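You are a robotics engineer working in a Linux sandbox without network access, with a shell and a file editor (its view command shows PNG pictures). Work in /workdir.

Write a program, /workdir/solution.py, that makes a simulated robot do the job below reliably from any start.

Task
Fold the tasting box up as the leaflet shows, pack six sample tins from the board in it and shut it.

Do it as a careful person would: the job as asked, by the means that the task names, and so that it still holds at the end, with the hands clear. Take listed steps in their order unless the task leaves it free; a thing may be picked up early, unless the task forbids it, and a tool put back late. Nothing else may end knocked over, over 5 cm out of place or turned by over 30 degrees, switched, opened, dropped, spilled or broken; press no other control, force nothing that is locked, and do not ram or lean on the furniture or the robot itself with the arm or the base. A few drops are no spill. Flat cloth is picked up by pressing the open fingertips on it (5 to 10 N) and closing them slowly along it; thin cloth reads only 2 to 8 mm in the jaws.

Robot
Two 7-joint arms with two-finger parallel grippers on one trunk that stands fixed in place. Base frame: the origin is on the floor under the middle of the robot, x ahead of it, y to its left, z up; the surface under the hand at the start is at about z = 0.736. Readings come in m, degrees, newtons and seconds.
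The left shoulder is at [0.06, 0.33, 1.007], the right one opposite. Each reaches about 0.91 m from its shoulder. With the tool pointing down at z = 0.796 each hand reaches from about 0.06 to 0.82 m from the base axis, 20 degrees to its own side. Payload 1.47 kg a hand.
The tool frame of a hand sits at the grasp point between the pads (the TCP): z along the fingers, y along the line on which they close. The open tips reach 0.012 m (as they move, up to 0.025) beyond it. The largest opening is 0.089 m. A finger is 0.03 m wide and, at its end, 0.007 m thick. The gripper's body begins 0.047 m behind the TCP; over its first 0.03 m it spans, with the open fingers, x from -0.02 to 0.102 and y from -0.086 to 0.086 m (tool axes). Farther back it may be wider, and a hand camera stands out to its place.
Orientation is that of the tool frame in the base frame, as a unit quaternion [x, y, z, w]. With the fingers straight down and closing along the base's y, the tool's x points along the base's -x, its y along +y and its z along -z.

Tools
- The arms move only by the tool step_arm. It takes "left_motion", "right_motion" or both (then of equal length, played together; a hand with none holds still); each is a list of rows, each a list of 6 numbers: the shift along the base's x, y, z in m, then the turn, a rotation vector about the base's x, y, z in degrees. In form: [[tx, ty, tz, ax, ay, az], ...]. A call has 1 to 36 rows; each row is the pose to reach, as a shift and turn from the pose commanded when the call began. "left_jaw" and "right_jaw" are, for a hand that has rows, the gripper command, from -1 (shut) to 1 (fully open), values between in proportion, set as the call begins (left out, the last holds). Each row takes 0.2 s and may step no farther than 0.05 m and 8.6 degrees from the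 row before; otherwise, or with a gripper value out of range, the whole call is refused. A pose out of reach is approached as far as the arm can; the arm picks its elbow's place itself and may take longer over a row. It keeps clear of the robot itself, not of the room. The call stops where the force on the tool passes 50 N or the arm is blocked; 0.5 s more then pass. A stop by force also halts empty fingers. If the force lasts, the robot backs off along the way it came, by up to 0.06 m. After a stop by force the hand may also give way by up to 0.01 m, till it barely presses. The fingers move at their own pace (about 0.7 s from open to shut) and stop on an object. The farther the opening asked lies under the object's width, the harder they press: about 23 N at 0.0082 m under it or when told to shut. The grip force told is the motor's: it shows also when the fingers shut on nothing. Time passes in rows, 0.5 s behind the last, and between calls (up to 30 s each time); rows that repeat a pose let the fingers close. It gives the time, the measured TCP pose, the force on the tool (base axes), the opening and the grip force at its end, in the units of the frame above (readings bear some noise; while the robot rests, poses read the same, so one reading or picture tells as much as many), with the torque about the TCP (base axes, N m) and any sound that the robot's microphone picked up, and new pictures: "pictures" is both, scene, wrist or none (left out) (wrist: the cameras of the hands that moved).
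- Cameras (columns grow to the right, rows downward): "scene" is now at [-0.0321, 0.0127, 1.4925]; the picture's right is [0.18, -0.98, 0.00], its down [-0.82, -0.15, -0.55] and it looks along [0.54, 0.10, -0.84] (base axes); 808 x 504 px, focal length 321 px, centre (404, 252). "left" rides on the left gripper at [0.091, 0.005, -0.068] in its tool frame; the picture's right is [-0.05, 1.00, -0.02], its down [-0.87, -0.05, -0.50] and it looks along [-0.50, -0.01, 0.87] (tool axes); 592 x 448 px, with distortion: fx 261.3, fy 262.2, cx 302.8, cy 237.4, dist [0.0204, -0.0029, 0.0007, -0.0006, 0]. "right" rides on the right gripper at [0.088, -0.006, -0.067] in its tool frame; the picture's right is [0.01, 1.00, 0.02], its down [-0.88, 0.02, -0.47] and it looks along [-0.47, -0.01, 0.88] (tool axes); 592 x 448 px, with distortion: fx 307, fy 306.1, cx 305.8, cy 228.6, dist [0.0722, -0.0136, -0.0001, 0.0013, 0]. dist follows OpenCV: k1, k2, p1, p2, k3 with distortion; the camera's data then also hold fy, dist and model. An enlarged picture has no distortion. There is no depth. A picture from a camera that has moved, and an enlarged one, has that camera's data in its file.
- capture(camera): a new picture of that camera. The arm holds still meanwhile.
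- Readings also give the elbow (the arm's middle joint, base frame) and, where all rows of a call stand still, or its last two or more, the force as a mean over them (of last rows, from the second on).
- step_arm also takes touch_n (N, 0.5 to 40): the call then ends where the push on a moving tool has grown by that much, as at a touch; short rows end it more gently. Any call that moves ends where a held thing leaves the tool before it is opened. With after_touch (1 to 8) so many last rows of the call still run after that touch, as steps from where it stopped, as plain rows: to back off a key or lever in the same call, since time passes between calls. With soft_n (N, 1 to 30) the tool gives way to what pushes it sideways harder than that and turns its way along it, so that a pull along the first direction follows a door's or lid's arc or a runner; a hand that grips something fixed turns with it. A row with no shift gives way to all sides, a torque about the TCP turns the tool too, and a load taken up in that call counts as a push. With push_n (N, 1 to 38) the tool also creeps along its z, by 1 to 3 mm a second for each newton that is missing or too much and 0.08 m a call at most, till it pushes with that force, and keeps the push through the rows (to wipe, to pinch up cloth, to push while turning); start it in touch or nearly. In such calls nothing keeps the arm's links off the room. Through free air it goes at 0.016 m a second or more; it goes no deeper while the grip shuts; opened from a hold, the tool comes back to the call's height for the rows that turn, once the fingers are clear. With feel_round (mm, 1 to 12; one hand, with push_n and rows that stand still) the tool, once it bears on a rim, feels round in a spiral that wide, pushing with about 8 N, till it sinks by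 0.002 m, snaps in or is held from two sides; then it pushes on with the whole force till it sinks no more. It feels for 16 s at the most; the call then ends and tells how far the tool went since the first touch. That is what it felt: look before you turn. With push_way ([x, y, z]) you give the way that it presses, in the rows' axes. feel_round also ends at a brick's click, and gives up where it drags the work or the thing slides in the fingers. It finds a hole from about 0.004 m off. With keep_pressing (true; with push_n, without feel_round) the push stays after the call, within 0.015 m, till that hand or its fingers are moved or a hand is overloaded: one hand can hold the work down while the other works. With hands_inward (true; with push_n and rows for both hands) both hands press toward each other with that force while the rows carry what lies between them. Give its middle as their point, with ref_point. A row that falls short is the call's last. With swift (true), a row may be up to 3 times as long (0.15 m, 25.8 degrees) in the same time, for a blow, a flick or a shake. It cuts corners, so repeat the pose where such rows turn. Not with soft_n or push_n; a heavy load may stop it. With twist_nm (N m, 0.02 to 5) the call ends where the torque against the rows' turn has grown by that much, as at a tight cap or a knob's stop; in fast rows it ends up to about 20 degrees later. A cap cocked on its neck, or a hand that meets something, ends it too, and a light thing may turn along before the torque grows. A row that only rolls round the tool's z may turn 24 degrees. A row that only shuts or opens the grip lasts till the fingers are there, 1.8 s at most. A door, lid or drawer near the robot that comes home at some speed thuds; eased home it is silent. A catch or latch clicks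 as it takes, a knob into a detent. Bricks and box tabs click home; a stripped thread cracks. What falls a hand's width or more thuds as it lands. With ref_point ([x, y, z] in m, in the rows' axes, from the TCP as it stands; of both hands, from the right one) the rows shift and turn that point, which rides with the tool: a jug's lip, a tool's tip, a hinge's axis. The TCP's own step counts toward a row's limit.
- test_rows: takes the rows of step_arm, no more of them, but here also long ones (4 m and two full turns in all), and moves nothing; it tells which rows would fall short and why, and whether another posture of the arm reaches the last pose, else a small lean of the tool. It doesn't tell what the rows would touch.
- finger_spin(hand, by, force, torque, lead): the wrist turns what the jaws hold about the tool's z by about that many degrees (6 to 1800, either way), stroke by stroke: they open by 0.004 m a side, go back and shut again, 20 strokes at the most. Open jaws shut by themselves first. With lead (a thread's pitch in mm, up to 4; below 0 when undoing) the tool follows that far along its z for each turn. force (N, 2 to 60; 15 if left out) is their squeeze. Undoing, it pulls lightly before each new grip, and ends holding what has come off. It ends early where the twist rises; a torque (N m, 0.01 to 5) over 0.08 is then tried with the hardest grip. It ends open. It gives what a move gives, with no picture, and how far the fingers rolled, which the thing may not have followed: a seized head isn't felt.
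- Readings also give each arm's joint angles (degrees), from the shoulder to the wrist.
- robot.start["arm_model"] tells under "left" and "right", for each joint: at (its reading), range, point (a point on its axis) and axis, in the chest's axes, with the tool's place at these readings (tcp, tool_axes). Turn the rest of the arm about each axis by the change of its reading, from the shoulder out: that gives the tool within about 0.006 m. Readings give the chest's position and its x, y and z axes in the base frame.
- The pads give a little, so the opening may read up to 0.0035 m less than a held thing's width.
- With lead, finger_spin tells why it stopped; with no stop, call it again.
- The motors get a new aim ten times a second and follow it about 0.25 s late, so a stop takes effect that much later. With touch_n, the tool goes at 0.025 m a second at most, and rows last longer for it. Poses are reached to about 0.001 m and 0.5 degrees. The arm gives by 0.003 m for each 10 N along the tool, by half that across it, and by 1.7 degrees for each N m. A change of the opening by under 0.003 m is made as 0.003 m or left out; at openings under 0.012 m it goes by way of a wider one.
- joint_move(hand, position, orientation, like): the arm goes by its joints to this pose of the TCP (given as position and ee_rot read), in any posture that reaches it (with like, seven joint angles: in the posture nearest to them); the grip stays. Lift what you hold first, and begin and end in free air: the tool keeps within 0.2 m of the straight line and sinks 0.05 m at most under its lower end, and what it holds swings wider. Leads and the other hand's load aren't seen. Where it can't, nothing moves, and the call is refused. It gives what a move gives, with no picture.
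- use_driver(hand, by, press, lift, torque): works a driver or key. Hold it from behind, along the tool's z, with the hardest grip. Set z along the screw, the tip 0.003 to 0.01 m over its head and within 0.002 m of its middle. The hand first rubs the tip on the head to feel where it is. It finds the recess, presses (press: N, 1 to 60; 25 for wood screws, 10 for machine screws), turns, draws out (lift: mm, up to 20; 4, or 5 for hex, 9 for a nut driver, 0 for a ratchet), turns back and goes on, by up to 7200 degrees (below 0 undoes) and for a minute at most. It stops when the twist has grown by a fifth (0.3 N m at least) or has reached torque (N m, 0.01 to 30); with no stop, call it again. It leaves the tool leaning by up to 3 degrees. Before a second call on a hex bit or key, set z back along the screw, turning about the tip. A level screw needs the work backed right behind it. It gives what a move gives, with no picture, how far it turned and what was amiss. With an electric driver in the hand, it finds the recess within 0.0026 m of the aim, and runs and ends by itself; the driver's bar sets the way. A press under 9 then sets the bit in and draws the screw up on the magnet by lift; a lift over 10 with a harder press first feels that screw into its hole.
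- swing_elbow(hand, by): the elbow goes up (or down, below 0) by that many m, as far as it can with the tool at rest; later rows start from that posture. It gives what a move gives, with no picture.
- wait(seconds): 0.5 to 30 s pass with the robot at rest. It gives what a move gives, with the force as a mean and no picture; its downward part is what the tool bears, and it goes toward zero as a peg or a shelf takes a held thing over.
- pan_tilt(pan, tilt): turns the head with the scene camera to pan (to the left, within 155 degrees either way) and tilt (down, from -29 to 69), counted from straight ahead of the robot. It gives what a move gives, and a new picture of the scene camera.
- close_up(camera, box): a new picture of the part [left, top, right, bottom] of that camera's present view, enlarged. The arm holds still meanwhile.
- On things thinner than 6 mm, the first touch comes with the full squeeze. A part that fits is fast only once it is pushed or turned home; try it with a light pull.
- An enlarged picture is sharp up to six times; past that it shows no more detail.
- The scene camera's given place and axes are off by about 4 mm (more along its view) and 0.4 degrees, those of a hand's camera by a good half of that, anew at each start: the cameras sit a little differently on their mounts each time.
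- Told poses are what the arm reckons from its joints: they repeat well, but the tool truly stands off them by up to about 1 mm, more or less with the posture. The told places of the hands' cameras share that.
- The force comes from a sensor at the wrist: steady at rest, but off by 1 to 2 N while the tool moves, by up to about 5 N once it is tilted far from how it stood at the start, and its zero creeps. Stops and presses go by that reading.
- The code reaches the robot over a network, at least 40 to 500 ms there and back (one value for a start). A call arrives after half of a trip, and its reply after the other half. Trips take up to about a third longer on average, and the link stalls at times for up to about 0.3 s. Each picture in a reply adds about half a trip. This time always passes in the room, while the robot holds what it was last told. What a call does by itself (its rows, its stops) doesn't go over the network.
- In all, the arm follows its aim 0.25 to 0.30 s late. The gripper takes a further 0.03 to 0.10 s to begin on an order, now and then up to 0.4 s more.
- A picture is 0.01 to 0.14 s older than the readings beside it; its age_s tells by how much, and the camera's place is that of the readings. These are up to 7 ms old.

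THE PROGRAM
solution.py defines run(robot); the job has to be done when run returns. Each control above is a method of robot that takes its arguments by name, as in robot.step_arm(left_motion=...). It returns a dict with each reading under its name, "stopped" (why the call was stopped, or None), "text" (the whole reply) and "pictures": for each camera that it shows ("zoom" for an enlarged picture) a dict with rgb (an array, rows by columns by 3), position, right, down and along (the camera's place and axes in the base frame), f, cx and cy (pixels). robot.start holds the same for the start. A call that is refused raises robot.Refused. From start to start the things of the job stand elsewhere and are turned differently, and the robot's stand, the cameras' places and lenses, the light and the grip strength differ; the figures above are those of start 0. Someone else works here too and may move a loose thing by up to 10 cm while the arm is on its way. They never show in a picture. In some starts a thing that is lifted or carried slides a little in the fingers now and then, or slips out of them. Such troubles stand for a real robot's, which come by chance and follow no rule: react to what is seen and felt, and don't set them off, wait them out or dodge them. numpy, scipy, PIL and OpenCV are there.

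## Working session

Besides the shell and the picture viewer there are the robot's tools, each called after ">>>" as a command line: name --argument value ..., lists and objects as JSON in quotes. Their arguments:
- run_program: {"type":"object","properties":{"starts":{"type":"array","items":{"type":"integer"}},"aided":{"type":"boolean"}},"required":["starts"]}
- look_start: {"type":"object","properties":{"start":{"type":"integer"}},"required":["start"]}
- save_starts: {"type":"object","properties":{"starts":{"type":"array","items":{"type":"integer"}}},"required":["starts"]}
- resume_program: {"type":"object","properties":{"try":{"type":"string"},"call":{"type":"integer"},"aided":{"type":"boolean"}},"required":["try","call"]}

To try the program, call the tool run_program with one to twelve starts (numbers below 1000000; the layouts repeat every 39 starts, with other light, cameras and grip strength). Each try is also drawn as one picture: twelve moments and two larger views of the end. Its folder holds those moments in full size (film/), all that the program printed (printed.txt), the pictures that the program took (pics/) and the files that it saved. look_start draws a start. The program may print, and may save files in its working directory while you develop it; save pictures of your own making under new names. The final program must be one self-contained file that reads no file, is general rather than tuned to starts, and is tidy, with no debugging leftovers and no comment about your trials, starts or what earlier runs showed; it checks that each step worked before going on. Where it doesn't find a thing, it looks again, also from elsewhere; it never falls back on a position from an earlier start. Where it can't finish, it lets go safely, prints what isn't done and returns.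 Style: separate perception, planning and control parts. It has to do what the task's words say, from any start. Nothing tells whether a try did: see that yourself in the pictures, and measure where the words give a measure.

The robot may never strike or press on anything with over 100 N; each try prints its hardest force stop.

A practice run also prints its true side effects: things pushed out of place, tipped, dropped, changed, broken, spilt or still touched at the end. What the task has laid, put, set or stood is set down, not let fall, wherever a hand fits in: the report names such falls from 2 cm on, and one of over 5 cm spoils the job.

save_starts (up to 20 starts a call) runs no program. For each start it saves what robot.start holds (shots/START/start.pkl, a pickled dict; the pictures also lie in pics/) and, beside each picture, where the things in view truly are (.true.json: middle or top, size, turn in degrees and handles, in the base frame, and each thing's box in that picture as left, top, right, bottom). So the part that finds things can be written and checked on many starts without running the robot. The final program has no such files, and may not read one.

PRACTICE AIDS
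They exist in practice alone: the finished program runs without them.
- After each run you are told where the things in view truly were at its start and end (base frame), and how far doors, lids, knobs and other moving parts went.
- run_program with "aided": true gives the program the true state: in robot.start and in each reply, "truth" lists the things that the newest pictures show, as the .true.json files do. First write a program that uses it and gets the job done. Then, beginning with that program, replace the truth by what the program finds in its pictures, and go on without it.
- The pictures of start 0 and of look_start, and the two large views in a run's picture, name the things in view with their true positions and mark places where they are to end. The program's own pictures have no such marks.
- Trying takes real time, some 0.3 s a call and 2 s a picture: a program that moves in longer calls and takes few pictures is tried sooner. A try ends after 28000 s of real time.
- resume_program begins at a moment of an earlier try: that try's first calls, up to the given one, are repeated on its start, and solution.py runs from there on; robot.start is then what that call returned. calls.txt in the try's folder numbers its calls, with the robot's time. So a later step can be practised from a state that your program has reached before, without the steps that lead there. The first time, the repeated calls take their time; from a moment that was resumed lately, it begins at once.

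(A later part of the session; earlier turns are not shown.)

```bash
cd /workdir && cat src/a_geometry.py src/d_control.py
```

```text
"""Fold the tasting box, pack six sample tins in it and shut it.

Lengths are in mm and angles in degrees. The box frame has its origin on the table under the
middle of the box's floor, U toward the lid, V to the left of U and Z up.
"""
import re
from collections import namedtuple
from contextlib import suppress
from itertools import product

import cv2
import numpy as np
from scipy import ndimage, optimize
from scipy.spatial.transform import Rotation

# ======================================================================================
# Geometry
# ======================================================================================

U, V, Z = np.eye(3)
Pose = namedtuple("Pose", "p R")


class Failure(Exception):
    """A step of the job did not work."""


def sin(angle):
    return np.sin(np.radians(angle))


def cos(angle):
    return np.cos(np.radians(angle))


def bearing(vector):
    return np.degrees(np.arctan2(vector[1], vector[0]))


def wrap(angle):
    return (angle + 180) % 360 - 180


def unit(vector):
    return np.asarray(vector, float) / np.linalg.norm(vector)


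def apart(a, b):
    """The distance between two points, seen from above."""
    return np.linalg.norm(np.subtract(a[:2], b[:2]))


def circle(middle, radius):
    return middle[:2] + radius * np.array([(cos(angle), sin(angle)) for angle in range(0, 360, 20)])


def rotation(vector):
    return cv2.Rodrigues(np.radians(np.asarray(vector, float)))[0]


def turn(axis, angle):
    return rotation(unit(axis) * angle)


def turn_between(R0, R1):
    return Rotation.from_matrix(R1 @ R0.T).as_rotvec(degrees=True)


def sweep(first, last, step):
    """Evenly spaced values from first to last, at most step apart."""
    return np.linspace(first, last, int(np.ceil(abs(last - first) / step)) + 1)


def attitude(camera, toward=U, lean=0):
    """Fingers down with the hand camera on the given side, the wrist then leant toward a side."""
    x = unit(camera)
    return turn(np.cross(Z, toward), lean) @ np.column_stack([x, np.cross(-Z, x), -Z])


class Frame:
    """An upright frame on the table."""

    def __init__(self, origin, yaw):
        self.origin, self.yaw, self.R = np.array(origin, float), yaw, turn(Z, yaw)

    def world(self, points):
        return self.origin + np.asarray(points, float) @ self.R.T

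    def local(self, points):
        return (np.asarray(points, float) - self.origin) @ self.R

    def pose(self, pose):
        return Pose(self.world(pose.p), self.R @ pose.R)

    def where(self, pose, spot=(0, 0, 0)):
        return self.local(pose.p + pose.R @ np.asarray(spot, float))


OPEN = 89.0


def tip_reach(gap):
    """How far the fingertips stand beyond the tool centre point at this opening."""
    return np.sqrt(55 ** 2 - (gap / 2 - 9) ** 2) - 30


def finger_points(gap):
    """Corner points of both fingers in the tool frame."""
    tip, half = tip_reach(gap), gap / 2
    corners = [(15, half, tip), (15, half + 6, tip), (8, half + 12.7, tip - 8),
               (15, half + 6, tip - 24), (8, half + 12.7, tip - 24)]
    return np.array([(x * a, y * b, z) for x, y, z in corners for a in (1, -1) for b in (1, -1)])


def lowest_spot(R, gap):
    points = finger_points(gap)
    height = (points @ R.T)[:, 2]
    return points[height < height.min() + 0.3].mean(0)


def pad_spot(R, side, gap):
    """The lower edge of the pad of the finger that is on the given side."""
    return np.array([0, np.sign(R[:, 1] @ side) * gap / 2, tip_reach(gap)])


class Flap:
    """A flap that lies flat at first: a point of its crease, the way it points and its length."""

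    def __init__(self, u, v, out, length):
        self.crease, self.out, self.length = np.array([u, v, CARD / 2]), out, length

    def ray(self, angle):
        return self.out * cos(angle) + Z * sin(angle)


CARD = 3.0
SIDES = {1: "left", -1: "right"}
Panel = namedtuple("Panel", "parent axis outline")


def mirrored(*half):
    return [*half, *[(u, -v) for u, v in reversed(half)]]


def cut_blank():
    """The panels of the flat blank, parents first. Each outline begins on the panel's crease."""
    panels = {
        "floor": (None, U, mirrored((-69, 86.5), (69, 86.5))),
        "front wall": ("floor", -U, mirrored((-69, 87.5), (-117.3, 87.5))),
        "rim": ("front wall", -U, mirrored((-117.3, 85), (-123.6, 85))),
        "inner wall": ("rim", -U, mirrored((-123.6, 84), (-169, 80.5))),
        "back wall": ("floor", U, mirrored((69, 87.5), (117.3, 87.5))),
        "lid": ("back wall", U, mirrored((117.3, 82.3), (246.3, 82.3))),
        "tuck": ("lid", U, mirrored((245, 77.5), (286, 66))),
    }
    for sign, side in SIDES.items():
        pieces = {
            "side": ("floor", sign * V, [(-65.5, 86.5), (-65.5, 134.7), (65.5, 134.7), (65.5, 86.5)]),
            "front ear": (f"{side} side", -U, [(-65.5, 89), (-65.5, 132.5), (-104, 132.5), (-124.7, 122), (-124.7, 89)]),
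            "back ear": (f"{side} side", U, [(65.5, 89), (65.5, 132.5), (102.5, 132.5), (122, 122), (122, 89)]),
            "tab": ("inner wall", -U, [(-168.5, 32), (-172, 33), (-172, 62), (-168.5, 63)]),
            "wing": ("lid", sign * V, [(123.5, 82.3), (135, 100), (149, 112), (167, 121.7), (224.5, 121.7), (239, 82.3)]),
        }
        for name, (parent, out, outline) in pieces.items():
            panels[f"{side} {name}"] = (parent, out, [(u, sign * v) for u, v in outline])
    return {name: Panel(parent, np.cross(out, Z), np.array([(u, v, CARD / 2) for u, v in outline]))
            for name, (parent, out, outline) in panels.items()}


PANELS = cut_blank()


FRONT_STATES = {state: dict(zip(("front wall", "rim", "inner wall"), angles)) for state, angles in {
    "flat": (0, 0, 0), "creased": (41, 6, 15), "curled": (51, 52, 66), "down": (90, 90, 90)}.items()}
LID_STATES = {state: dict(zip(("back wall", "lid"), angles)) for state, angles in {
    "flat": (0, 0), "lifted": (24, 0), "raised": (43, 0), "sprung": (50, 40), "ajar": (85, 70), "shut": (88, 92)}.items()}


class Box(Frame):
    """Where the box is, how far each panel is folded against its parent, and which panels can still swing."""

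    def __init__(self, origin, yaw, folds=None, loose=()):
        super().__init__(origin, yaw)
        self.folds, self.loose = folds or dict.fromkeys(PANELS, 0.0), sorted(loose)

    def at(self, origin, yaw):
        return Box(origin, yaw, self.folds, self.loose)

    def moved(self, x, y, yaw):
        return self.at(self.origin + (x, y, 0), self.yaw + yaw)

    def bent(self, folds):
        return Box(self.origin, self.yaw, {**self.folds, **folds}, {*self.loose, *folds})

    def squared(self, names):
        return Box(self.origin, self.yaw, {**self.folds, **dict.fromkeys(names, 90.0)}, set(self.loose) - set(names))

    @property
    def level(self):
        return self.origin[2]

    @property
    def has_tray(self):
        return self.folds["inner wall"] > 80

    def beyond_walls(self, points):
        """How far points lie outside the line of the walls, seen from above; negative inside the box."""
        return (np.abs(self.local(points)[..., :2]) - (66, 86.5)).max(-1)

    def holds(self, point):
        return self.beyond_walls(point) < 0

    def has_room_at(self, point):
        """Whether a tin that stands there is inside and clear of the lid's flaps."""
        u, v, _ = self.local(point)
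        return -33 < u < 46 and abs(v) < 59

    def panel_poses(self):
        """For each panel, the motion that takes it from the flat blank to its place in the room."""
        poses = {None: Pose(self.origin, self.R)}
        for name, panel in PANELS.items():
            parent, crease = poses[panel.parent], panel.outline[0]
            R = parent.R @ rotation(panel.axis * self.folds[name])
            poses[name] = Pose(parent.p + (parent.R - R) @ crease, R)
        return [poses[name] for name in PANELS]

    def slabs(self):
        """The corners of each panel, on both of its faces."""
        return [p + np.vstack([panel.outline - Z * CARD / 2, panel.outline + Z * CARD / 2]) @ R.T
                for panel, (p, R) in zip(PANELS.values(), self.panel_poses())]


# ======================================================================================
# Control: the arms
# ======================================================================================

OUT_OF_REACH = "the pose is out of reach"


class Arm:
    """One arm's readings and the pose it was last sent to."""

    PARKS = {1: (540, 520, 1045), -1: (570, -380, 1045)}
    POSTURE = np.array([-20, 10, 5, 90, 0, 85, 0])

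    def __init__(self, rig, side):
        self.rig, self.name, self.side, self.error = rig, SIDES[side], side, np.zeros(3)
        self.aim, self.shutting = self.pose, False

    def _read(self, key):
        return np.array(self.rig.state[f"{self.name}_{key}"], float)

    @property
    def pose(self):
        return Pose(self._read("position") * 1000 - self.error, Rotation.from_quat(self._read("ee_rot")).as_matrix())

    @property
    def force(self):
        return self._read("ft_force")

    @property
    def gap(self):
        return float(self._read("finger_gap")) * 1000

    @property
    def tip_height(self):
        return self.pose.p[2] + (finger_points(self.gap) @ self.pose.R[2]).min()

    @property
    def laden(self):
        """Whether the fingers were shut on something as thick as a tin."""
        return self.shutting and self.gap > 15

    @property
    def joints(self):
        return self._read("joint angles")

    @property
    def twisted(self):
        """Whether the shoulder or the wrist has flipped over, which leaves it little range."""
        return self.joints[1] < 0 and abs(self.joints[0]) > 115 or abs(self.joints[4]) > 100

    def wrist(self, pose):
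        return pose.p - 247 * pose.R[:, 2] - SHOULDERS[self.side]

    def solids(self):
        """Convex solids that hold the hand and the forearm."""
        def block(xs, half_width, zs):
            return np.array([(x, y, z) for x in xs for y in (-half_width, half_width) for z in zs])

        (p, R), gap = self.pose, self.gap
        hand = [np.vstack([block((-21, 21), gap / 2 + 19, (-20, 30)), block((-24, 24), 58 + 0.41 * gap, (-25, -50))]),
                block((-64, 45), 72, (-45, -160)), block((40, 122), 35, (-50, -130)), block((-70, 70), 70, (-160, -310))]
        joint = block((-75, 75), 75, (-60, 60))
        return [p + part @ R.T for part in hand] + [np.vstack([joint + p - 247 * R[:, 2], joint + self._read("elbow") * 1000])]

    def shifted(self, shift):
        return Pose(self.aim.p + shift, self.aim.R)

    def correct(self, error):
        """Take a steady error out of the arm's readings."""
        self.error, self.aim = self.error + error, self.shifted(-error)

    def go(self, *way, gap=None, **options):
        return self.rig.move({self: way}, {} if gap is None else {self: gap}, **options)

    def rise(self, height, **options):
        """Straight up into free air, where the measured pose is the commanded one."""
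        if self.aim.p[2] < height - 1:
            stop = self.go(self.shifted(Z * (height - self.aim.p[2])), **options)
            self.aim = self.pose
            return stop
        return None

    def swing(self, goal):
        """Poses to the goal that turn the hand the way round which its last joint allows."""
        def split(R):
            axis = np.cross(-Z, R[:, 2])
            size = np.linalg.norm(axis)
            tilt = axis / max(size, 1e-9) * np.arctan2(size, -R[2, 2])
            return tilt, bearing(Rotation.from_rotvec(-tilt).apply(R[:, 0]))

        (tilt0, yaw0), (tilt1, yaw1) = split(self.aim.R), split(goal.R)
        roll = self.joints[6] * self.side - (bearing(self.wrist(goal)) - bearing(self.wrist(self.aim)))
        change = wrap(yaw1 - yaw0 + roll) - roll
        return [Pose(self.aim.p + (goal.p - self.aim.p) * k,
                     Rotation.from_rotvec(tilt0 + (tilt1 - tilt0) * k).as_matrix()
                     @ turn(Z, yaw0 + change * k) @ attitude(U))
                for k in np.linspace(0, 1, int(abs(change) / 20) + 2)[1:]]

    def fly(self, goal, gap):
        stop = self.go(*self.swing(goal), gap=gap, step=60, angle=21, swift=True)
        self.aim = self.pose
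        if stop not in (None, OUT_OF_REACH):
            raise Failure(f"the {self.name} hand met something on its way")
        return stop

    def park(self, height):
        """Out of the scene camera's view, where the joints can also be sorted out with little motion."""
        goal = Pose(np.array(self.PARKS[self.side], float), attitude(U))
        if np.linalg.norm(goal.p - self.aim.p) > 10:
            self.rise(height)
            self.fly(goal, 0)
        for swivel in (0, 15, -15, 30):
            if np.abs(self.joints - self.POSTURE).max() > 70:
                with suppress(self.rig.robot.Refused):
                    like = self.POSTURE + swivel * np.array([-1, 0, 1, 0, 0, 0, 0])
                    self.rig.take(self.rig.robot.joint_move(hand=self.name, position=(goal.p / 1000).tolist(), like=like.tolist(),
                                                            orientation=Rotation.from_matrix(goal.R).as_quat().tolist()))
                    self.aim = self.pose

    def travel(self, goal, height, gap=None):
        """Up to a safe height and across to above the goal; again from its parking place if the arm arrives twisted."""
        above = Pose(np.append(goal.p[:2], max(height, goal.p[2])), goal.R)
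        self.rise(height)
        if self.fly(above, gap) or self.twisted:
            self.park(height + 60)
            if self.fly(above, gap):
                raise Failure(f"the {self.name} hand cannot reach its place")


class Rig:
    """Both arms: turns ways through poses into rows."""

    ROWS = 36

    def __init__(self, robot):
        self.robot, self.state, self.clicks = robot, robot.start, 0
        self.left, self.right = Arm(self, 1), Arm(self, -1)
        self.arms = (self.left, self.right)

    def other(self, arm):
        return self.right if arm is self.left else self.left

    def solids(self):
        return self.left.solids() + self.right.solids()

    def take(self, reply):
        self.state = reply
        self.clicks += sum(line.count("click") for line in reply["text"].splitlines() if "heard" in line)

    def wait(self, seconds):
        self.take(self.robot.wait(seconds=seconds))

    def _rows(self, ways, step, angle):
        rows, last = {arm: [] for arm in ways}, [arm.aim for arm in ways]
        for poses in zip(*ways.values()):
            legs = [(b.p - a.p, turn_between(a.R, b.R)) for a, b in zip(last, poses)]
            size = max(max(np.linalg.norm(d) / step, np.linalg.norm(w) / angle) for d, w in legs)
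            for k in np.linspace(0, 1, max(1, int(np.ceil(size - 1e-6))) + 1)[1:]:
                for arm, a, (d, w) in zip(ways, last, legs):
                    rows[arm].append(Pose(a.p + d * k, rotation(w * k) @ a.R))
            last = poses
        return rows

    def move(self, ways, gaps=None, step=40, angle=8, laden=False, patience=6, **options):
        """Move the given arms together, each through its list of poses. Gives what stopped them, if anything."""
        rows, jaws = self._rows(ways, step, angle), {}
        for arm, gap in (gaps or {}).items():
            jaws[f"{arm.name}_jaw"], arm.shutting = float(np.clip(gap / OPEN * 2 - 1, -1, 1)), gap == 0
        motions = {f"{arm.name}_motion": [[*((q.p - arm.aim.p) / 1000).tolist(), *turn_between(arm.aim.R, q.R).tolist()]
                                          for q in poses[:self.ROWS]] for arm, poses in rows.items()}
        self.take(self.robot.step_arm(**motions, **jaws, **options))
        stop, short = self.state["stopped"], re.search(r"out of reach.*?row (\d+)", self.state["text"])
        for arm, poses in rows.items():
            arm.aim = arm.pose if stop or short else poses[:self.ROWS][-1]
        # Card that was only leaning on both fingers also stops a call when it comes free.
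        freed = stop and not laden and re.search(r"row (\d+).*held thing left", stop)
        if stop and not freed:
            return stop
        done = min(int(freed[1]), len(poses) - 1) if freed else int(short[1]) if short else self.ROWS
        if done >= len(poses) or not patience:
            return OUT_OF_REACH if short else stop
        return self.move({arm: poses[done:] for arm, poses in rows.items()}, None, step, angle, laden, patience - 1, **options)
```

```bash
cd /workdir && cat src/b_perception.py
```

```text
# ======================================================================================
# Perception
# ======================================================================================

def lookup(image, places):
    """The image's values at (column, row) places, NaN outside of it."""
    flat = places.reshape(len(places), -1, 2).astype(np.float32)
    values = cv2.remap(image.astype(np.float32), flat, None, cv2.INTER_LINEAR, borderValue=np.nan)
    return values.reshape(places.shape[:-1])


def shadow(points, eye, level):
    """Where the rays from the eye through the points meet a level plane."""
    rays = points - eye
    return eye[:2] + rays[..., :2] * (level - eye[2]) / np.minimum(rays[..., 2:], -1e-3)


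class Grid:
    """A rectangle of the table, cut into square cells."""

    def __init__(self, low, high, cell):
        self.low, self.cell = np.array(low, float), cell
        self.points = np.stack(np.meshgrid(*[np.arange(a, b, cell) for a, b in zip(low, high)]), -1)

    def at(self, image, points):
        return lookup(image, (points[..., :2] - self.low) / self.cell)

    def cover(self, shapes):
        """Marks the cells under the convex hulls of the given sets of points."""
        mask = np.zeros(self.points.shape[:2], np.uint8)
        for points in shapes:
            places = np.clip((points[:, :2] - self.low) / self.cell, -2e4, 2e4) * 16
            cv2.fillConvexPoly(mask, cv2.convexHull(places.round().astype(np.int32)), 1, shift=4)
        return mask


TABLE = Grid((120, -520), (1080, 960), 4)


class View:
    """A picture and its camera. mount is the camera's error of place and turn, in its own axes."""

    def __init__(self, picture, mount, hiders=()):
        self.picture, self.mount, self.hiders = picture, mount, hiders
        red, green, blue = np.log(cv2.GaussianBlur(picture["rgb"].astype(np.float32), (0, 0), 0.8) + 4).transpose(2, 0, 1)
        self.warmth, self.light, self.white = red - blue, green, np.minimum(np.minimum(red, green), blue)

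    def camera(self, mount=None):
        mount = self.mount if mount is None else mount
        R = np.column_stack([self.picture[axis] for axis in ("right", "down", "along")])
        return Pose(np.array(self.picture["position"]) * 1000 + R @ mount[:3], R @ rotation(mount[3:]))

    def project(self, points):
        lens, (eye, R) = self.picture, self.camera()
        x, y, depth = np.moveaxis((points - eye) @ R, -1, 0)
        x, y = (np.clip(a / np.maximum(depth, 1), -1.6, 1.6) for a in (x, y))
        k1, k2, p1, p2, k3 = np.zeros(5) if lens.get("dist") is None else lens["dist"]
        r = x * x + y * y
        radial = 1 + r * (k1 + r * (k2 + r * k3))
        x, y = x * radial + 2 * p1 * x * y + p2 * (r + 2 * x * x), y * radial + 2 * p2 * x * y + p1 * (r + 2 * y * y)
        return np.stack([lens["cx"] + lens["f"] * x, lens["cy"] + (lens.get("fy") or lens["f"]) * y], -1) - 0.5

    def at(self, image, points, level):
        """The image's values at (x, y) points of a level plane."""
        return lookup(image, self.project(np.insert(points.astype(float), 2, level, -1)))

    def cover(self, grid, solids, level):
        """Marks the cells that lie behind the given solids."""
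        eye = self.camera().p
        return grid.cover([shadow(points, eye, level) for points in solids])


class Table:
    """A map of the table top, which is known by its even grey."""

    def __init__(self, view, level):
        self.view, self.level, self.clear = view, level, None
        warmth, light = (view.at(image, TABLE.points, level) for image in (view.warmth, view.light))
        slope = sum(ndimage.gaussian_gradient_magnitude(image, 0.8) for image in (warmth, light))
        labels, count = ndimage.label(ndimage.binary_opening(slope < 0.035, iterations=2))
        x, y = np.moveaxis(TABLE.points, -1, 0)
        middle = (labels > 0) & (np.abs(x - 560) < 180) & (np.abs(y - 250) < 450)
        middle &= warmth < np.percentile(warmth[middle], 15) + 0.1
        index = np.arange(count + 1)
        colours = np.transpose([ndimage.mean(np.nan_to_num(image), labels, index) for image in (warmth, light)])
        self.grey, self.light = colours[np.bincount(labels[middle]).argmax()]
        alike = (np.abs(colours - (self.grey, self.light)) < (0.08, 0.28)).all(1) & np.isin(index, labels[middle])
        self.bare = ndimage.binary_dilation(alike[labels], iterations=2)
        self.top = TABLE.cover([TABLE.points[self.bare]]) > 0
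        self.inside = signed_distance(self.top)

    def mark_obstacles(self, box):
        """Everything on the table but the box is to be kept clear of."""
        own = ndimage.binary_dilation(self.view.cover(TABLE, box.slabs(), self.level), iterations=3)
        self.clear = signed_distance(~ndimage.binary_opening(self.top & ~self.bare & ~own, iterations=4))


def signed_distance(mask):
    return (ndimage.distance_transform_edt(mask) - ndimage.distance_transform_edt(~mask)) * TABLE.cell


class Outline:
    """What a picture tells of the box: brown card against the grey table, seen on the table's plane."""

    CONTRAST = 0.5

    def __init__(self, view, grid, level, table):
        self.view, self.grid, self.level, self.eye = view, grid, level, view.camera().p
        warmth = view.at(view.warmth, grid.points, level)
        self.seen = np.isfinite(warmth) & (view.cover(grid, view.hiders, level) == 0)
        self.seen &= TABLE.at(table.inside, grid.points) > 0
        if table.clear is not None:
            self.seen &= TABLE.at(table.clear, grid.points) > 3
        if self.seen.sum() < 500:
            raise Failure("the box is out of sight")
        warmth -= np.percentile(warmth[self.seen], 20)
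        card = np.interp(warmth / self.CONTRAST, [0.25, 0.65, 1.7, 2.1], [-1, 1, 1, 0])
        self.card = np.where(self.seen, card, 0).astype(np.float32)

    def cover(self, box):
        return self.view.cover(self.grid, box.slabs(), self.level)

    def score(self, box):
        """The area of card that this box would explain, less the bare table that it would hide."""
        return float(self.card[self.cover(box) > 0].sum()) * self.grid.cell ** 2

    def search(self, box):
        """The best place and turn anywhere on the grid for a box that is folded like this one."""
        half, best = 320, (-np.inf, box)
        patch = Grid(box.origin[:2] - half, box.origin[:2] + half + 1, self.grid.cell)
        card = np.pad(self.card, half // self.grid.cell)
        for yaw in range(-120, 240, 4):
            shape = self.view.cover(patch, box.at(box.origin, yaw).slabs(), self.level)
            fringe = cv2.dilate(shape, np.ones((11, 11))) - shape
            pattern = (shape / shape.sum() - 0.7 * fringe / fringe.sum()).astype(np.float32)
            _, score, _, (column, row) = cv2.minMaxLoc(cv2.matchTemplate(card, pattern, cv2.TM_CCORR))
            if score > best[0]:
                best = score, box.at([*self.grid.points[row, column], self.level], yaw)
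        return best[1]

    def edges(self, box, reach):
        """Points of the box's outline, and where the picture has an edge within reach of each."""
        panel, spots = EDGE_PANELS, EDGE_SPOTS
        low, high, ahead, middle = (shadow(place(box, panel, spots[:, k]), self.eye, self.level) for k in range(4))
        along = (ahead - high) / (np.linalg.norm(ahead - high, axis=1, keepdims=True) + 1e-9)
        normal = along[:, ::-1] * (1, -1)
        normal *= np.sign(((low + high - 2 * middle) * normal).sum(1, keepdims=True))
        upper = ((high - low) * normal).sum(1, keepdims=True) > 0
        point, spots = np.where(upper, high, low), np.where(upper, spots[:, 1], spots[:, 0])

        def probe(image, offsets):
            return self.grid.at(image, point[:, None] + normal[:, None] * np.array(offsets)[:, None])

        keep = (probe(self.cover(box), (2.5, 5, 8)) < 0.5).all(1) & (probe(self.seen, (-5, 0, 5)) > 0.5).all(1)
        if keep.sum() < 20:
            raise Failure("too little of the box is in sight")
        panel, spots, point, normal, along = (a[keep] for a in (panel, spots, point, normal, along))
        blur = max(0.8, 1.3 * np.linalg.norm(box.origin - self.eye) / self.view.picture["f"])
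        offsets = np.arange(-reach - 3 * blur, reach + 3 * blur, blur / 4)
        line = point[:, None] + normal[:, None] * offsets[:, None]
        profile = np.mean([self.view.at(self.view.warmth, line + k * along[:, None], self.level) for k in (-1.5, 0, 1.5)], 0)
        fall = -ndimage.gaussian_filter1d(profile / self.CONTRAST, 4, order=1, mode="nearest") * 4
        fall = np.where(np.abs(offsets) <= reach + blur, np.nan_to_num(fall), 0)
        near = np.abs(offsets - offsets[fall.argmax(1), None]) < 2 * blur
        peak = np.maximum(fall - 0.7 * fall.max(1, keepdims=True), 0) * near
        found = point + normal * (peak @ offsets / (peak.sum(1) + 1e-9))[:, None]
        rays = (np.insert(found, 2, self.level, 1) - self.eye) @ self.view.camera().R
        return Edges(self.view, panel, spots, normal, rays, fall.max(1) > 0.1)

    def fit(self, box, span, play):
        """The box adjusted to the edges within a span of its outline, and the share of these that are then within the play."""
        doubt = np.array([span / 10, span / 10, span / 20] + [3] * len(box.loose))

        def varied(change):
            return box.moved(*change[:3]).bent({name: box.folds[name] + c for name, c in zip(box.loose, change[3:])})

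        change = np.zeros(len(doubt))
        for reach in np.geomspace(span, play + 0.5, 3):
            edges = self.edges(varied(change), reach)
            change = robust_fit(lambda c: edges.misses(varied(c)), change, doubt, reach / np.array([2, 3, 5, 5]))
        return varied(change), np.mean(edges.found & (np.abs(edges.misses(varied(change))) < play))


class Edges(namedtuple("Edges", "view panel spots normal rays found")):
    """Spots of the box's panels, each with the ray on which a camera saw the edge there."""

    FRINGE = 0.4

    def misses(self, box, mount=None):
        (eye, R), level = self.view.camera(mount), box.level
        miss = shadow(eye + self.rays @ R.T, eye, level) - shadow(place(box, self.panel, self.spots), eye, level)
        return ((miss * self.normal).sum(1) - self.FRINGE) * self.found


def edge_samples():
    """Spots along all panel edges: on the lower face, on the upper one, a step ahead, and the panel's middle."""
    panels, spots = [], []
    for index, (_, _, outline) in enumerate(PANELS.values()):
        for a, b in zip(outline, np.roll(outline, -1, 0)):
            count = int(np.linalg.norm(b - a) / 6)
            for k in range(count):
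                spot, half = a + (b - a) * (k + 0.5) / count, Z * CARD / 2
                panels.append(index)
                spots.append([spot - half, spot + half, spot + half + unit(b - a), outline.mean(0)])
    return np.array(panels), np.array(spots)


EDGE_PANELS, EDGE_SPOTS = edge_samples()


def place(box, panel, spots):
    """Where spots of the flat blank, each on its panel, are in the room."""
    p, R = (np.array(part)[panel] for part in zip(*box.panel_poses()))
    return p + np.einsum("nij,nj->ni", R, spots)


def robust_fit(misses, values, doubt, scales):
    """The values, each held near 0 by its doubt, that miss least. Misses far beyond the scale hardly pull."""
    for scale in scales:
        now = misses(values)
        slopes = np.array([(misses(values + step) - now) / 0.01 for step in 0.01 * np.eye(len(values))])
        pulls = slopes / (1 + (now / scale) ** 2)
        values = values - np.linalg.solve(pulls @ slopes.T + np.diag(doubt ** -2), pulls @ now + values / doubt ** 2)
    return values


TIN_RADIUS, TIN_HEIGHT, BOARD_HEIGHT = 18.5, 21, 10
RING_RADII = (15, 16.5, 18)
TIN_AREA = np.array([(240, -420), (840, 380)])


def find_rings(view, low, high, level):
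    """The middles of the tins' lids on a level plane. A lid has a white ring round its coloured label."""
    grid = Grid(low, high, 1)
    white = view.at(view.white, grid.points, level)
    white[view.cover(grid, view.hiders, level) > 0] = np.nan
    white = cv2.GaussianBlur(white, (0, 0), 0.8)

    def around(radius):
        shifts = [np.float32([[1, 0, -x], [0, 1, -y]]) for x, y in circle((0, 0), radius)]
        return np.array([cv2.warpAffine(white, shift, white.shape[::-1], borderValue=np.nan) for shift in shifts])

    sure, strength = np.zeros((2, *white.shape))
    for radius in RING_RADII:
        rim = around(radius)
        inward, outward = (np.clip(np.nan_to_num(rim - around(radius + d)), -0.1, 0.5) for d in (-4, 4.5))
        sure = np.maximum(sure, (inward > 0.1).mean(0) * ((outward > 0.05).mean(0) > 0.2))
        strength = np.maximum(strength, (inward + outward).mean(0))
    strength = cv2.GaussianBlur(strength, (0, 0), 1)
    peaks, rings = (sure > 0.7) & (strength > 0.2) & (strength == ndimage.maximum_filter(strength, 21)), []
    for ring in grid.points[peaks][np.argsort(-strength[peaks])]:
        dim, bright = np.nanpercentile(np.fmax.reduce([grid.at(white, circle(ring, r)) for r in RING_RADII]), (15, 85))
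        evenly_white = dim - (bright - dim) > np.nanmedian(white) - 0.6
        if evenly_white and all(apart(ring, other) > 31 for other in rings):
            rings.append(ring)
    return rings


class TinFit:
    """Finds a tin in any attitude by its edges. A guess is a row: its middle and its axis, whose length is its scale."""

    def __init__(self, views, known):
        self.views, self.known, self.random = views, known, np.random.default_rng(0)

    @staticmethod
    def edge_field(view, blur):
        """For each pixel a complex number: its angle is twice that of the slope, its size the edge's clearness."""
        down, right = np.gradient(cv2.GaussianBlur(np.log(view.picture["rgb"] + np.float32(20)), (0, 0), 0.9), axis=(0, 1))
        slope = ((right + 1j * down) ** 2).mean(2)
        slope /= np.sqrt(np.abs(slope)) + 1e-6
        size = ndimage.maximum_filter(ndimage.gaussian_filter(np.abs(slope), blur), 5)
        return np.pad(ndimage.gaussian_filter(slope, blur) / (size + 0.04), 1)

    @staticmethod
    def arcs(view, guesses):
        """How squarely each guess's label faces the camera, and a function that draws lines on the guesses."""
        middle, axis = guesses[:, None, :3], guesses[:, None, 3:]
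        size, sight = np.linalg.norm(axis, axis=2, keepdims=True), view.camera().p - middle
        side = np.cross(axis, sight)
        side *= size / np.linalg.norm(side, axis=2, keepdims=True)
        front = np.cross(side, axis) / size

        def arc(angles, height, radius=1.0):
            angles = np.array(angles)[:, None]
            return view.project(middle + TIN_RADIUS * radius * (cos(angles) * side + sin(angles) * front)
                                + TIN_HEIGHT / 2 * height * axis)

        return (axis * sight).sum(2, keepdims=True) / size / np.linalg.norm(sight, axis=2, keepdims=True), arc

    @staticmethod
    def support(field, lines):
        """How well the picture's edges follow the lines, from -1 to 1. Edges of one direction alone count little."""
        way = np.hstack([np.diff(line @ (1, 1j)) for line in lines]) + 1e-9
        middles = np.hstack([line[:, 1:] + line[:, :-1] for line in lines]) / 2
        column, row = np.clip(middles + 1.5, 0, np.array(field.shape[::-1]) - 1).astype(int).T
        found = -(field[row, column].T * way.conj() / way).real
        slant = np.angle(way / way[:, 4:5])
        one, other = (np.average(found, 1, np.abs(way) * share(slant) ** 2 + 1e-9) for share in (np.cos, np.sin))
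        return (one + other + np.minimum(one, other)) / 3

    def scores(self, guesses, fields):
        total, along = 0, np.linspace(-1, 1, 4)[:, None]
        for view, field in zip(self.views, fields):
            facing, arc = self.arcs(view, guesses)
            total += self.support(field, [arc(range(0, 361, 20), np.sign(facing)), arc(range(0, 181, 20), -np.sign(facing)),
                                          arc([0], along), arc([180], along)])
        return total / len(self.views)

    def best(self, guesses):
        """Vary the better ones of the guesses, ever more finely. Gives the best score and its guess."""
        for blur, spread in ((2.5, 2), (2.5, 1.4), (1.8, 1), (1.3, 0.6), (1, 0.3), (1, 0)):
            for tin in self.known:
                guesses = guesses[np.linalg.norm((guesses[:, :3] - tin) * (1, 1, 1.7), axis=1) > 26]
            fields = [self.edge_field(view, blur) for view in self.views]
            scores = np.concatenate([self.scores(part, fields) for part in np.array_split(guesses, len(guesses) // 5000 + 1)])
            guesses = np.repeat(guesses[np.argsort(-scores)[:300]], 20, 0)
            guesses += self.random.normal(0, spread, guesses.shape) * (1, 1, 1, 0.06, 0.06, 0.06)
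            size = np.linalg.norm(guesses[:, 3:], axis=1, keepdims=True)
            guesses[:, 3:] *= np.clip(size, 0.92, 1.1) / size
        return scores.max(), guesses[0]

    def pose(self, place):
        """The middle of the tin near a place and its axis toward the label, or None."""
        count = 150000
        score, guess = self.best(np.hstack([place + self.random.uniform((-22, -22, -19), (22, 22, 15), (count, 3)),
                                            Rotation.random(count, 0).apply(Z)]))
        label = 0
        for view in self.views:
            facing, arc = self.arcs(view, guess[None])
            face, angles = np.sign(facing), range(0, 361, 20)
            white = np.array([lookup(view.white, arc(angles, face, radius))[0] for radius in sweep(0.55, 0.88, 0.03)])
            ringed = np.mean(white[5:].max(0) - white[:5].min(0) > 0.15)
            label += facing.item() * (ringed - 0.7 * self.support(self.edge_field(view, 1), [arc(angles, face)])[0])
        self.notes = score, label
        return (guess[:3], unit(guess[3:]) * np.sign(label)) if score > 0.27 else None


class Eyes:
    """Takes the pictures and finds the table, the box and the tins in them."""

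    def __init__(self, robot, hiders):
        self.robot, self.hiders = robot, hiders
        self.mounts = {camera: np.zeros(6) for camera in ("scene", "left", "right")}
        self.table, self.play = None, 6

    def view(self, camera):
        picture = self.robot.capture(camera=camera)["pictures"][camera]
        return View(picture, self.mounts[camera], self.hiders() if camera == "scene" else ())

    def zoom(self, points, margin=30):
        """An enlarged picture of the part of the scene that holds the points."""
        wide = self.table.view
        size = np.array(wide.warmth.shape[::-1])
        places = wide.project(np.vstack([points + margin * way for way in (U, -U, V, -V)]))
        half = size / 2 * np.clip((np.ptp(places, axis=0) / size).max(), 1 / 6, 1)
        middle = np.clip((places.min(0) + places.max(0)) / 2, half, size - half)
        reply = self.robot.close_up(camera="scene", box=[int(a) for a in (*(middle - half), *(middle + half))])
        return View(reply["pictures"]["zoom"], self.mounts["scene"], self.hiders())

    def outline(self, box, view=None):
        corners = np.vstack(box.slabs() + Box(box.origin, box.yaw).slabs())
        view = view or self.zoom(corners)
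        ground = shadow(corners, view.camera().p, box.level)
        return Outline(view, Grid(ground.min(0) - 40, ground.max(0) + 40, 1.5), box.level, self.table)

    def survey(self, box):
        """Map the table and find the box anywhere on it. Its big flaps may have sprung to another state."""
        self.table = Table(self.view("scene"), box.level)
        wide, best, found = Outline(self.table.view, TABLE, box.level, self.table), 0.45, None
        states = [folds for folds in (*FRONT_STATES.values(), *LID_STATES.values()) if folds.keys() & box.loose]
        for folds in ({}, *states):
            with suppress(Failure):
                rough = wide.search(box.bent(folds))
                fitted, agreement = self.outline(rough).fit(rough, 12, self.play)
                if agreement > best:
                    best, found = agreement + 0.1, fitted
            if best > 0.8:
                break
        if found is None:
            raise Failure("the box was not found")
        self.table.mark_obstacles(found)
        return found

    def track(self, box, span):
        """Where the box is now, or None if it has moved by more than the span. Behind an arm it is taken to stay."""
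        try:
            found, agreement = self.outline(box).fit(box, span, self.play)
        except Failure:
            return box
        return found if agreement > 0.55 and np.linalg.norm(found.origin - box.origin) < span + self.play else None

    def best_fold(self, box, choices):
        """The box with the choice of folds that suits the picture best; among like ones, the nearest to its own."""
        outline = self.outline(box)
        return box.bent(max(choices, key=lambda folds: outline.score(box.bent(folds))
                            - 3 * max(abs(angle - box.folds[name]) for name, angle in folds.items())))

    def calibrate(self, box, views):
        """Find the cameras' errors from several views of the blank. Gives its true place and the left arm's error."""
        mounts = list(self.mounts.values())
        cameras = [next(k for k, mount in enumerate(mounts) if mount is view.mount) for view in views]
        doubt = np.array([[30, 30, 3], [1.3, 1.3, 0.01], [1, 1, 1], [4, 4, 8], [0.4] * 3, *[[2.2, 2.2, 3.3], [0.22] * 3] * 2])

        def misses(values):
            change, arm_error, fringe, *errors = np.split(values, [3, 6, 9, 15, 21])
            return [seen.misses(box.moved(*change + arm_error * (k == 1)), errors[k]) - fringe[k] * seen.found
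                    for seen, k in zip(edges, cameras)]

        found, values = box, np.concatenate([np.zeros(9), *mounts])
        for reach in (32, 16, 8, 5):
            edges = [self.outline(found, view).edges(found, reach) for view in views]
            values = robust_fit(lambda v: np.concatenate(misses(v)), values, doubt.ravel() / 3, reach / np.array([1, 2, 3, 5, 5]))
            for mount, error in zip(mounts, values[9:].reshape(3, 6)):
                mount[:] = error
            found = box.moved(*values[:3])
            self.table = Table(self.table.view, box.level)
            self.table.mark_obstacles(found)
        if min(np.mean(seen.found & (np.abs(miss) < 2.5)) for seen, miss in zip(edges, misses(values))) < 0.5:
            raise Failure("the cameras do not agree on the blank's place")
        self.play = 2.5
        return found, values[3:6]

    def tins(self, view, low, high, box):
        """The middles of the tins that stand upright within a rectangle."""
        level, tins = box.level + BOARD_HEIGHT + TIN_HEIGHT, []
        for ring in find_rings(view, low, high, level):
            on_table, in_box, on_board = (
                np.append(shadow(np.append(ring, level), view.camera().p, ground + TIN_HEIGHT), ground + TIN_HEIGHT / 2)
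                for ground in box.level + np.array([0, CARD, BOARD_HEIGHT]))
            wood = np.mean(view.at(view.warmth, circle(on_board, 42), level - TIN_HEIGHT) > self.table.grey + 0.5) > 0.25
            if TABLE.at(self.table.inside, ring[None]) > 0 and abs(box.beyond_walls(in_box)) > 13:
                tins.append(in_box if box.holds(in_box) else on_board if wood else on_table)
        return tins

    def glints(self, view, low, high, box):
        """Bright spots within a rectangle, each with its strength. The bare metal of a fallen tin makes one."""
        grid, level = Grid(low, high, 2), box.level + 28
        places, white = np.insert(grid.points, 2, level, -1), view.at(view.white, grid.points, level)
        seen = np.isfinite(white) & (view.cover(grid, view.hiders, level) == 0)
        free = seen & (TABLE.at(self.table.inside, places) > 5) & (box.local(places)[..., 0] < 90)
        white = ndimage.gaussian_filter(np.where(seen, white - np.percentile(white[free], 70), 0), 1.5)
        around = ndimage.percentile_filter(white, 75, footprint=np.pad(np.zeros((29, 29)), 1, constant_values=1))
        shine = (white - np.maximum(around, 0)) * free
        peaks = (shine > 0.12) & (shine == ndimage.maximum_filter(shine, 15))
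        return list(zip(shine[peaks], places[peaks]))
```

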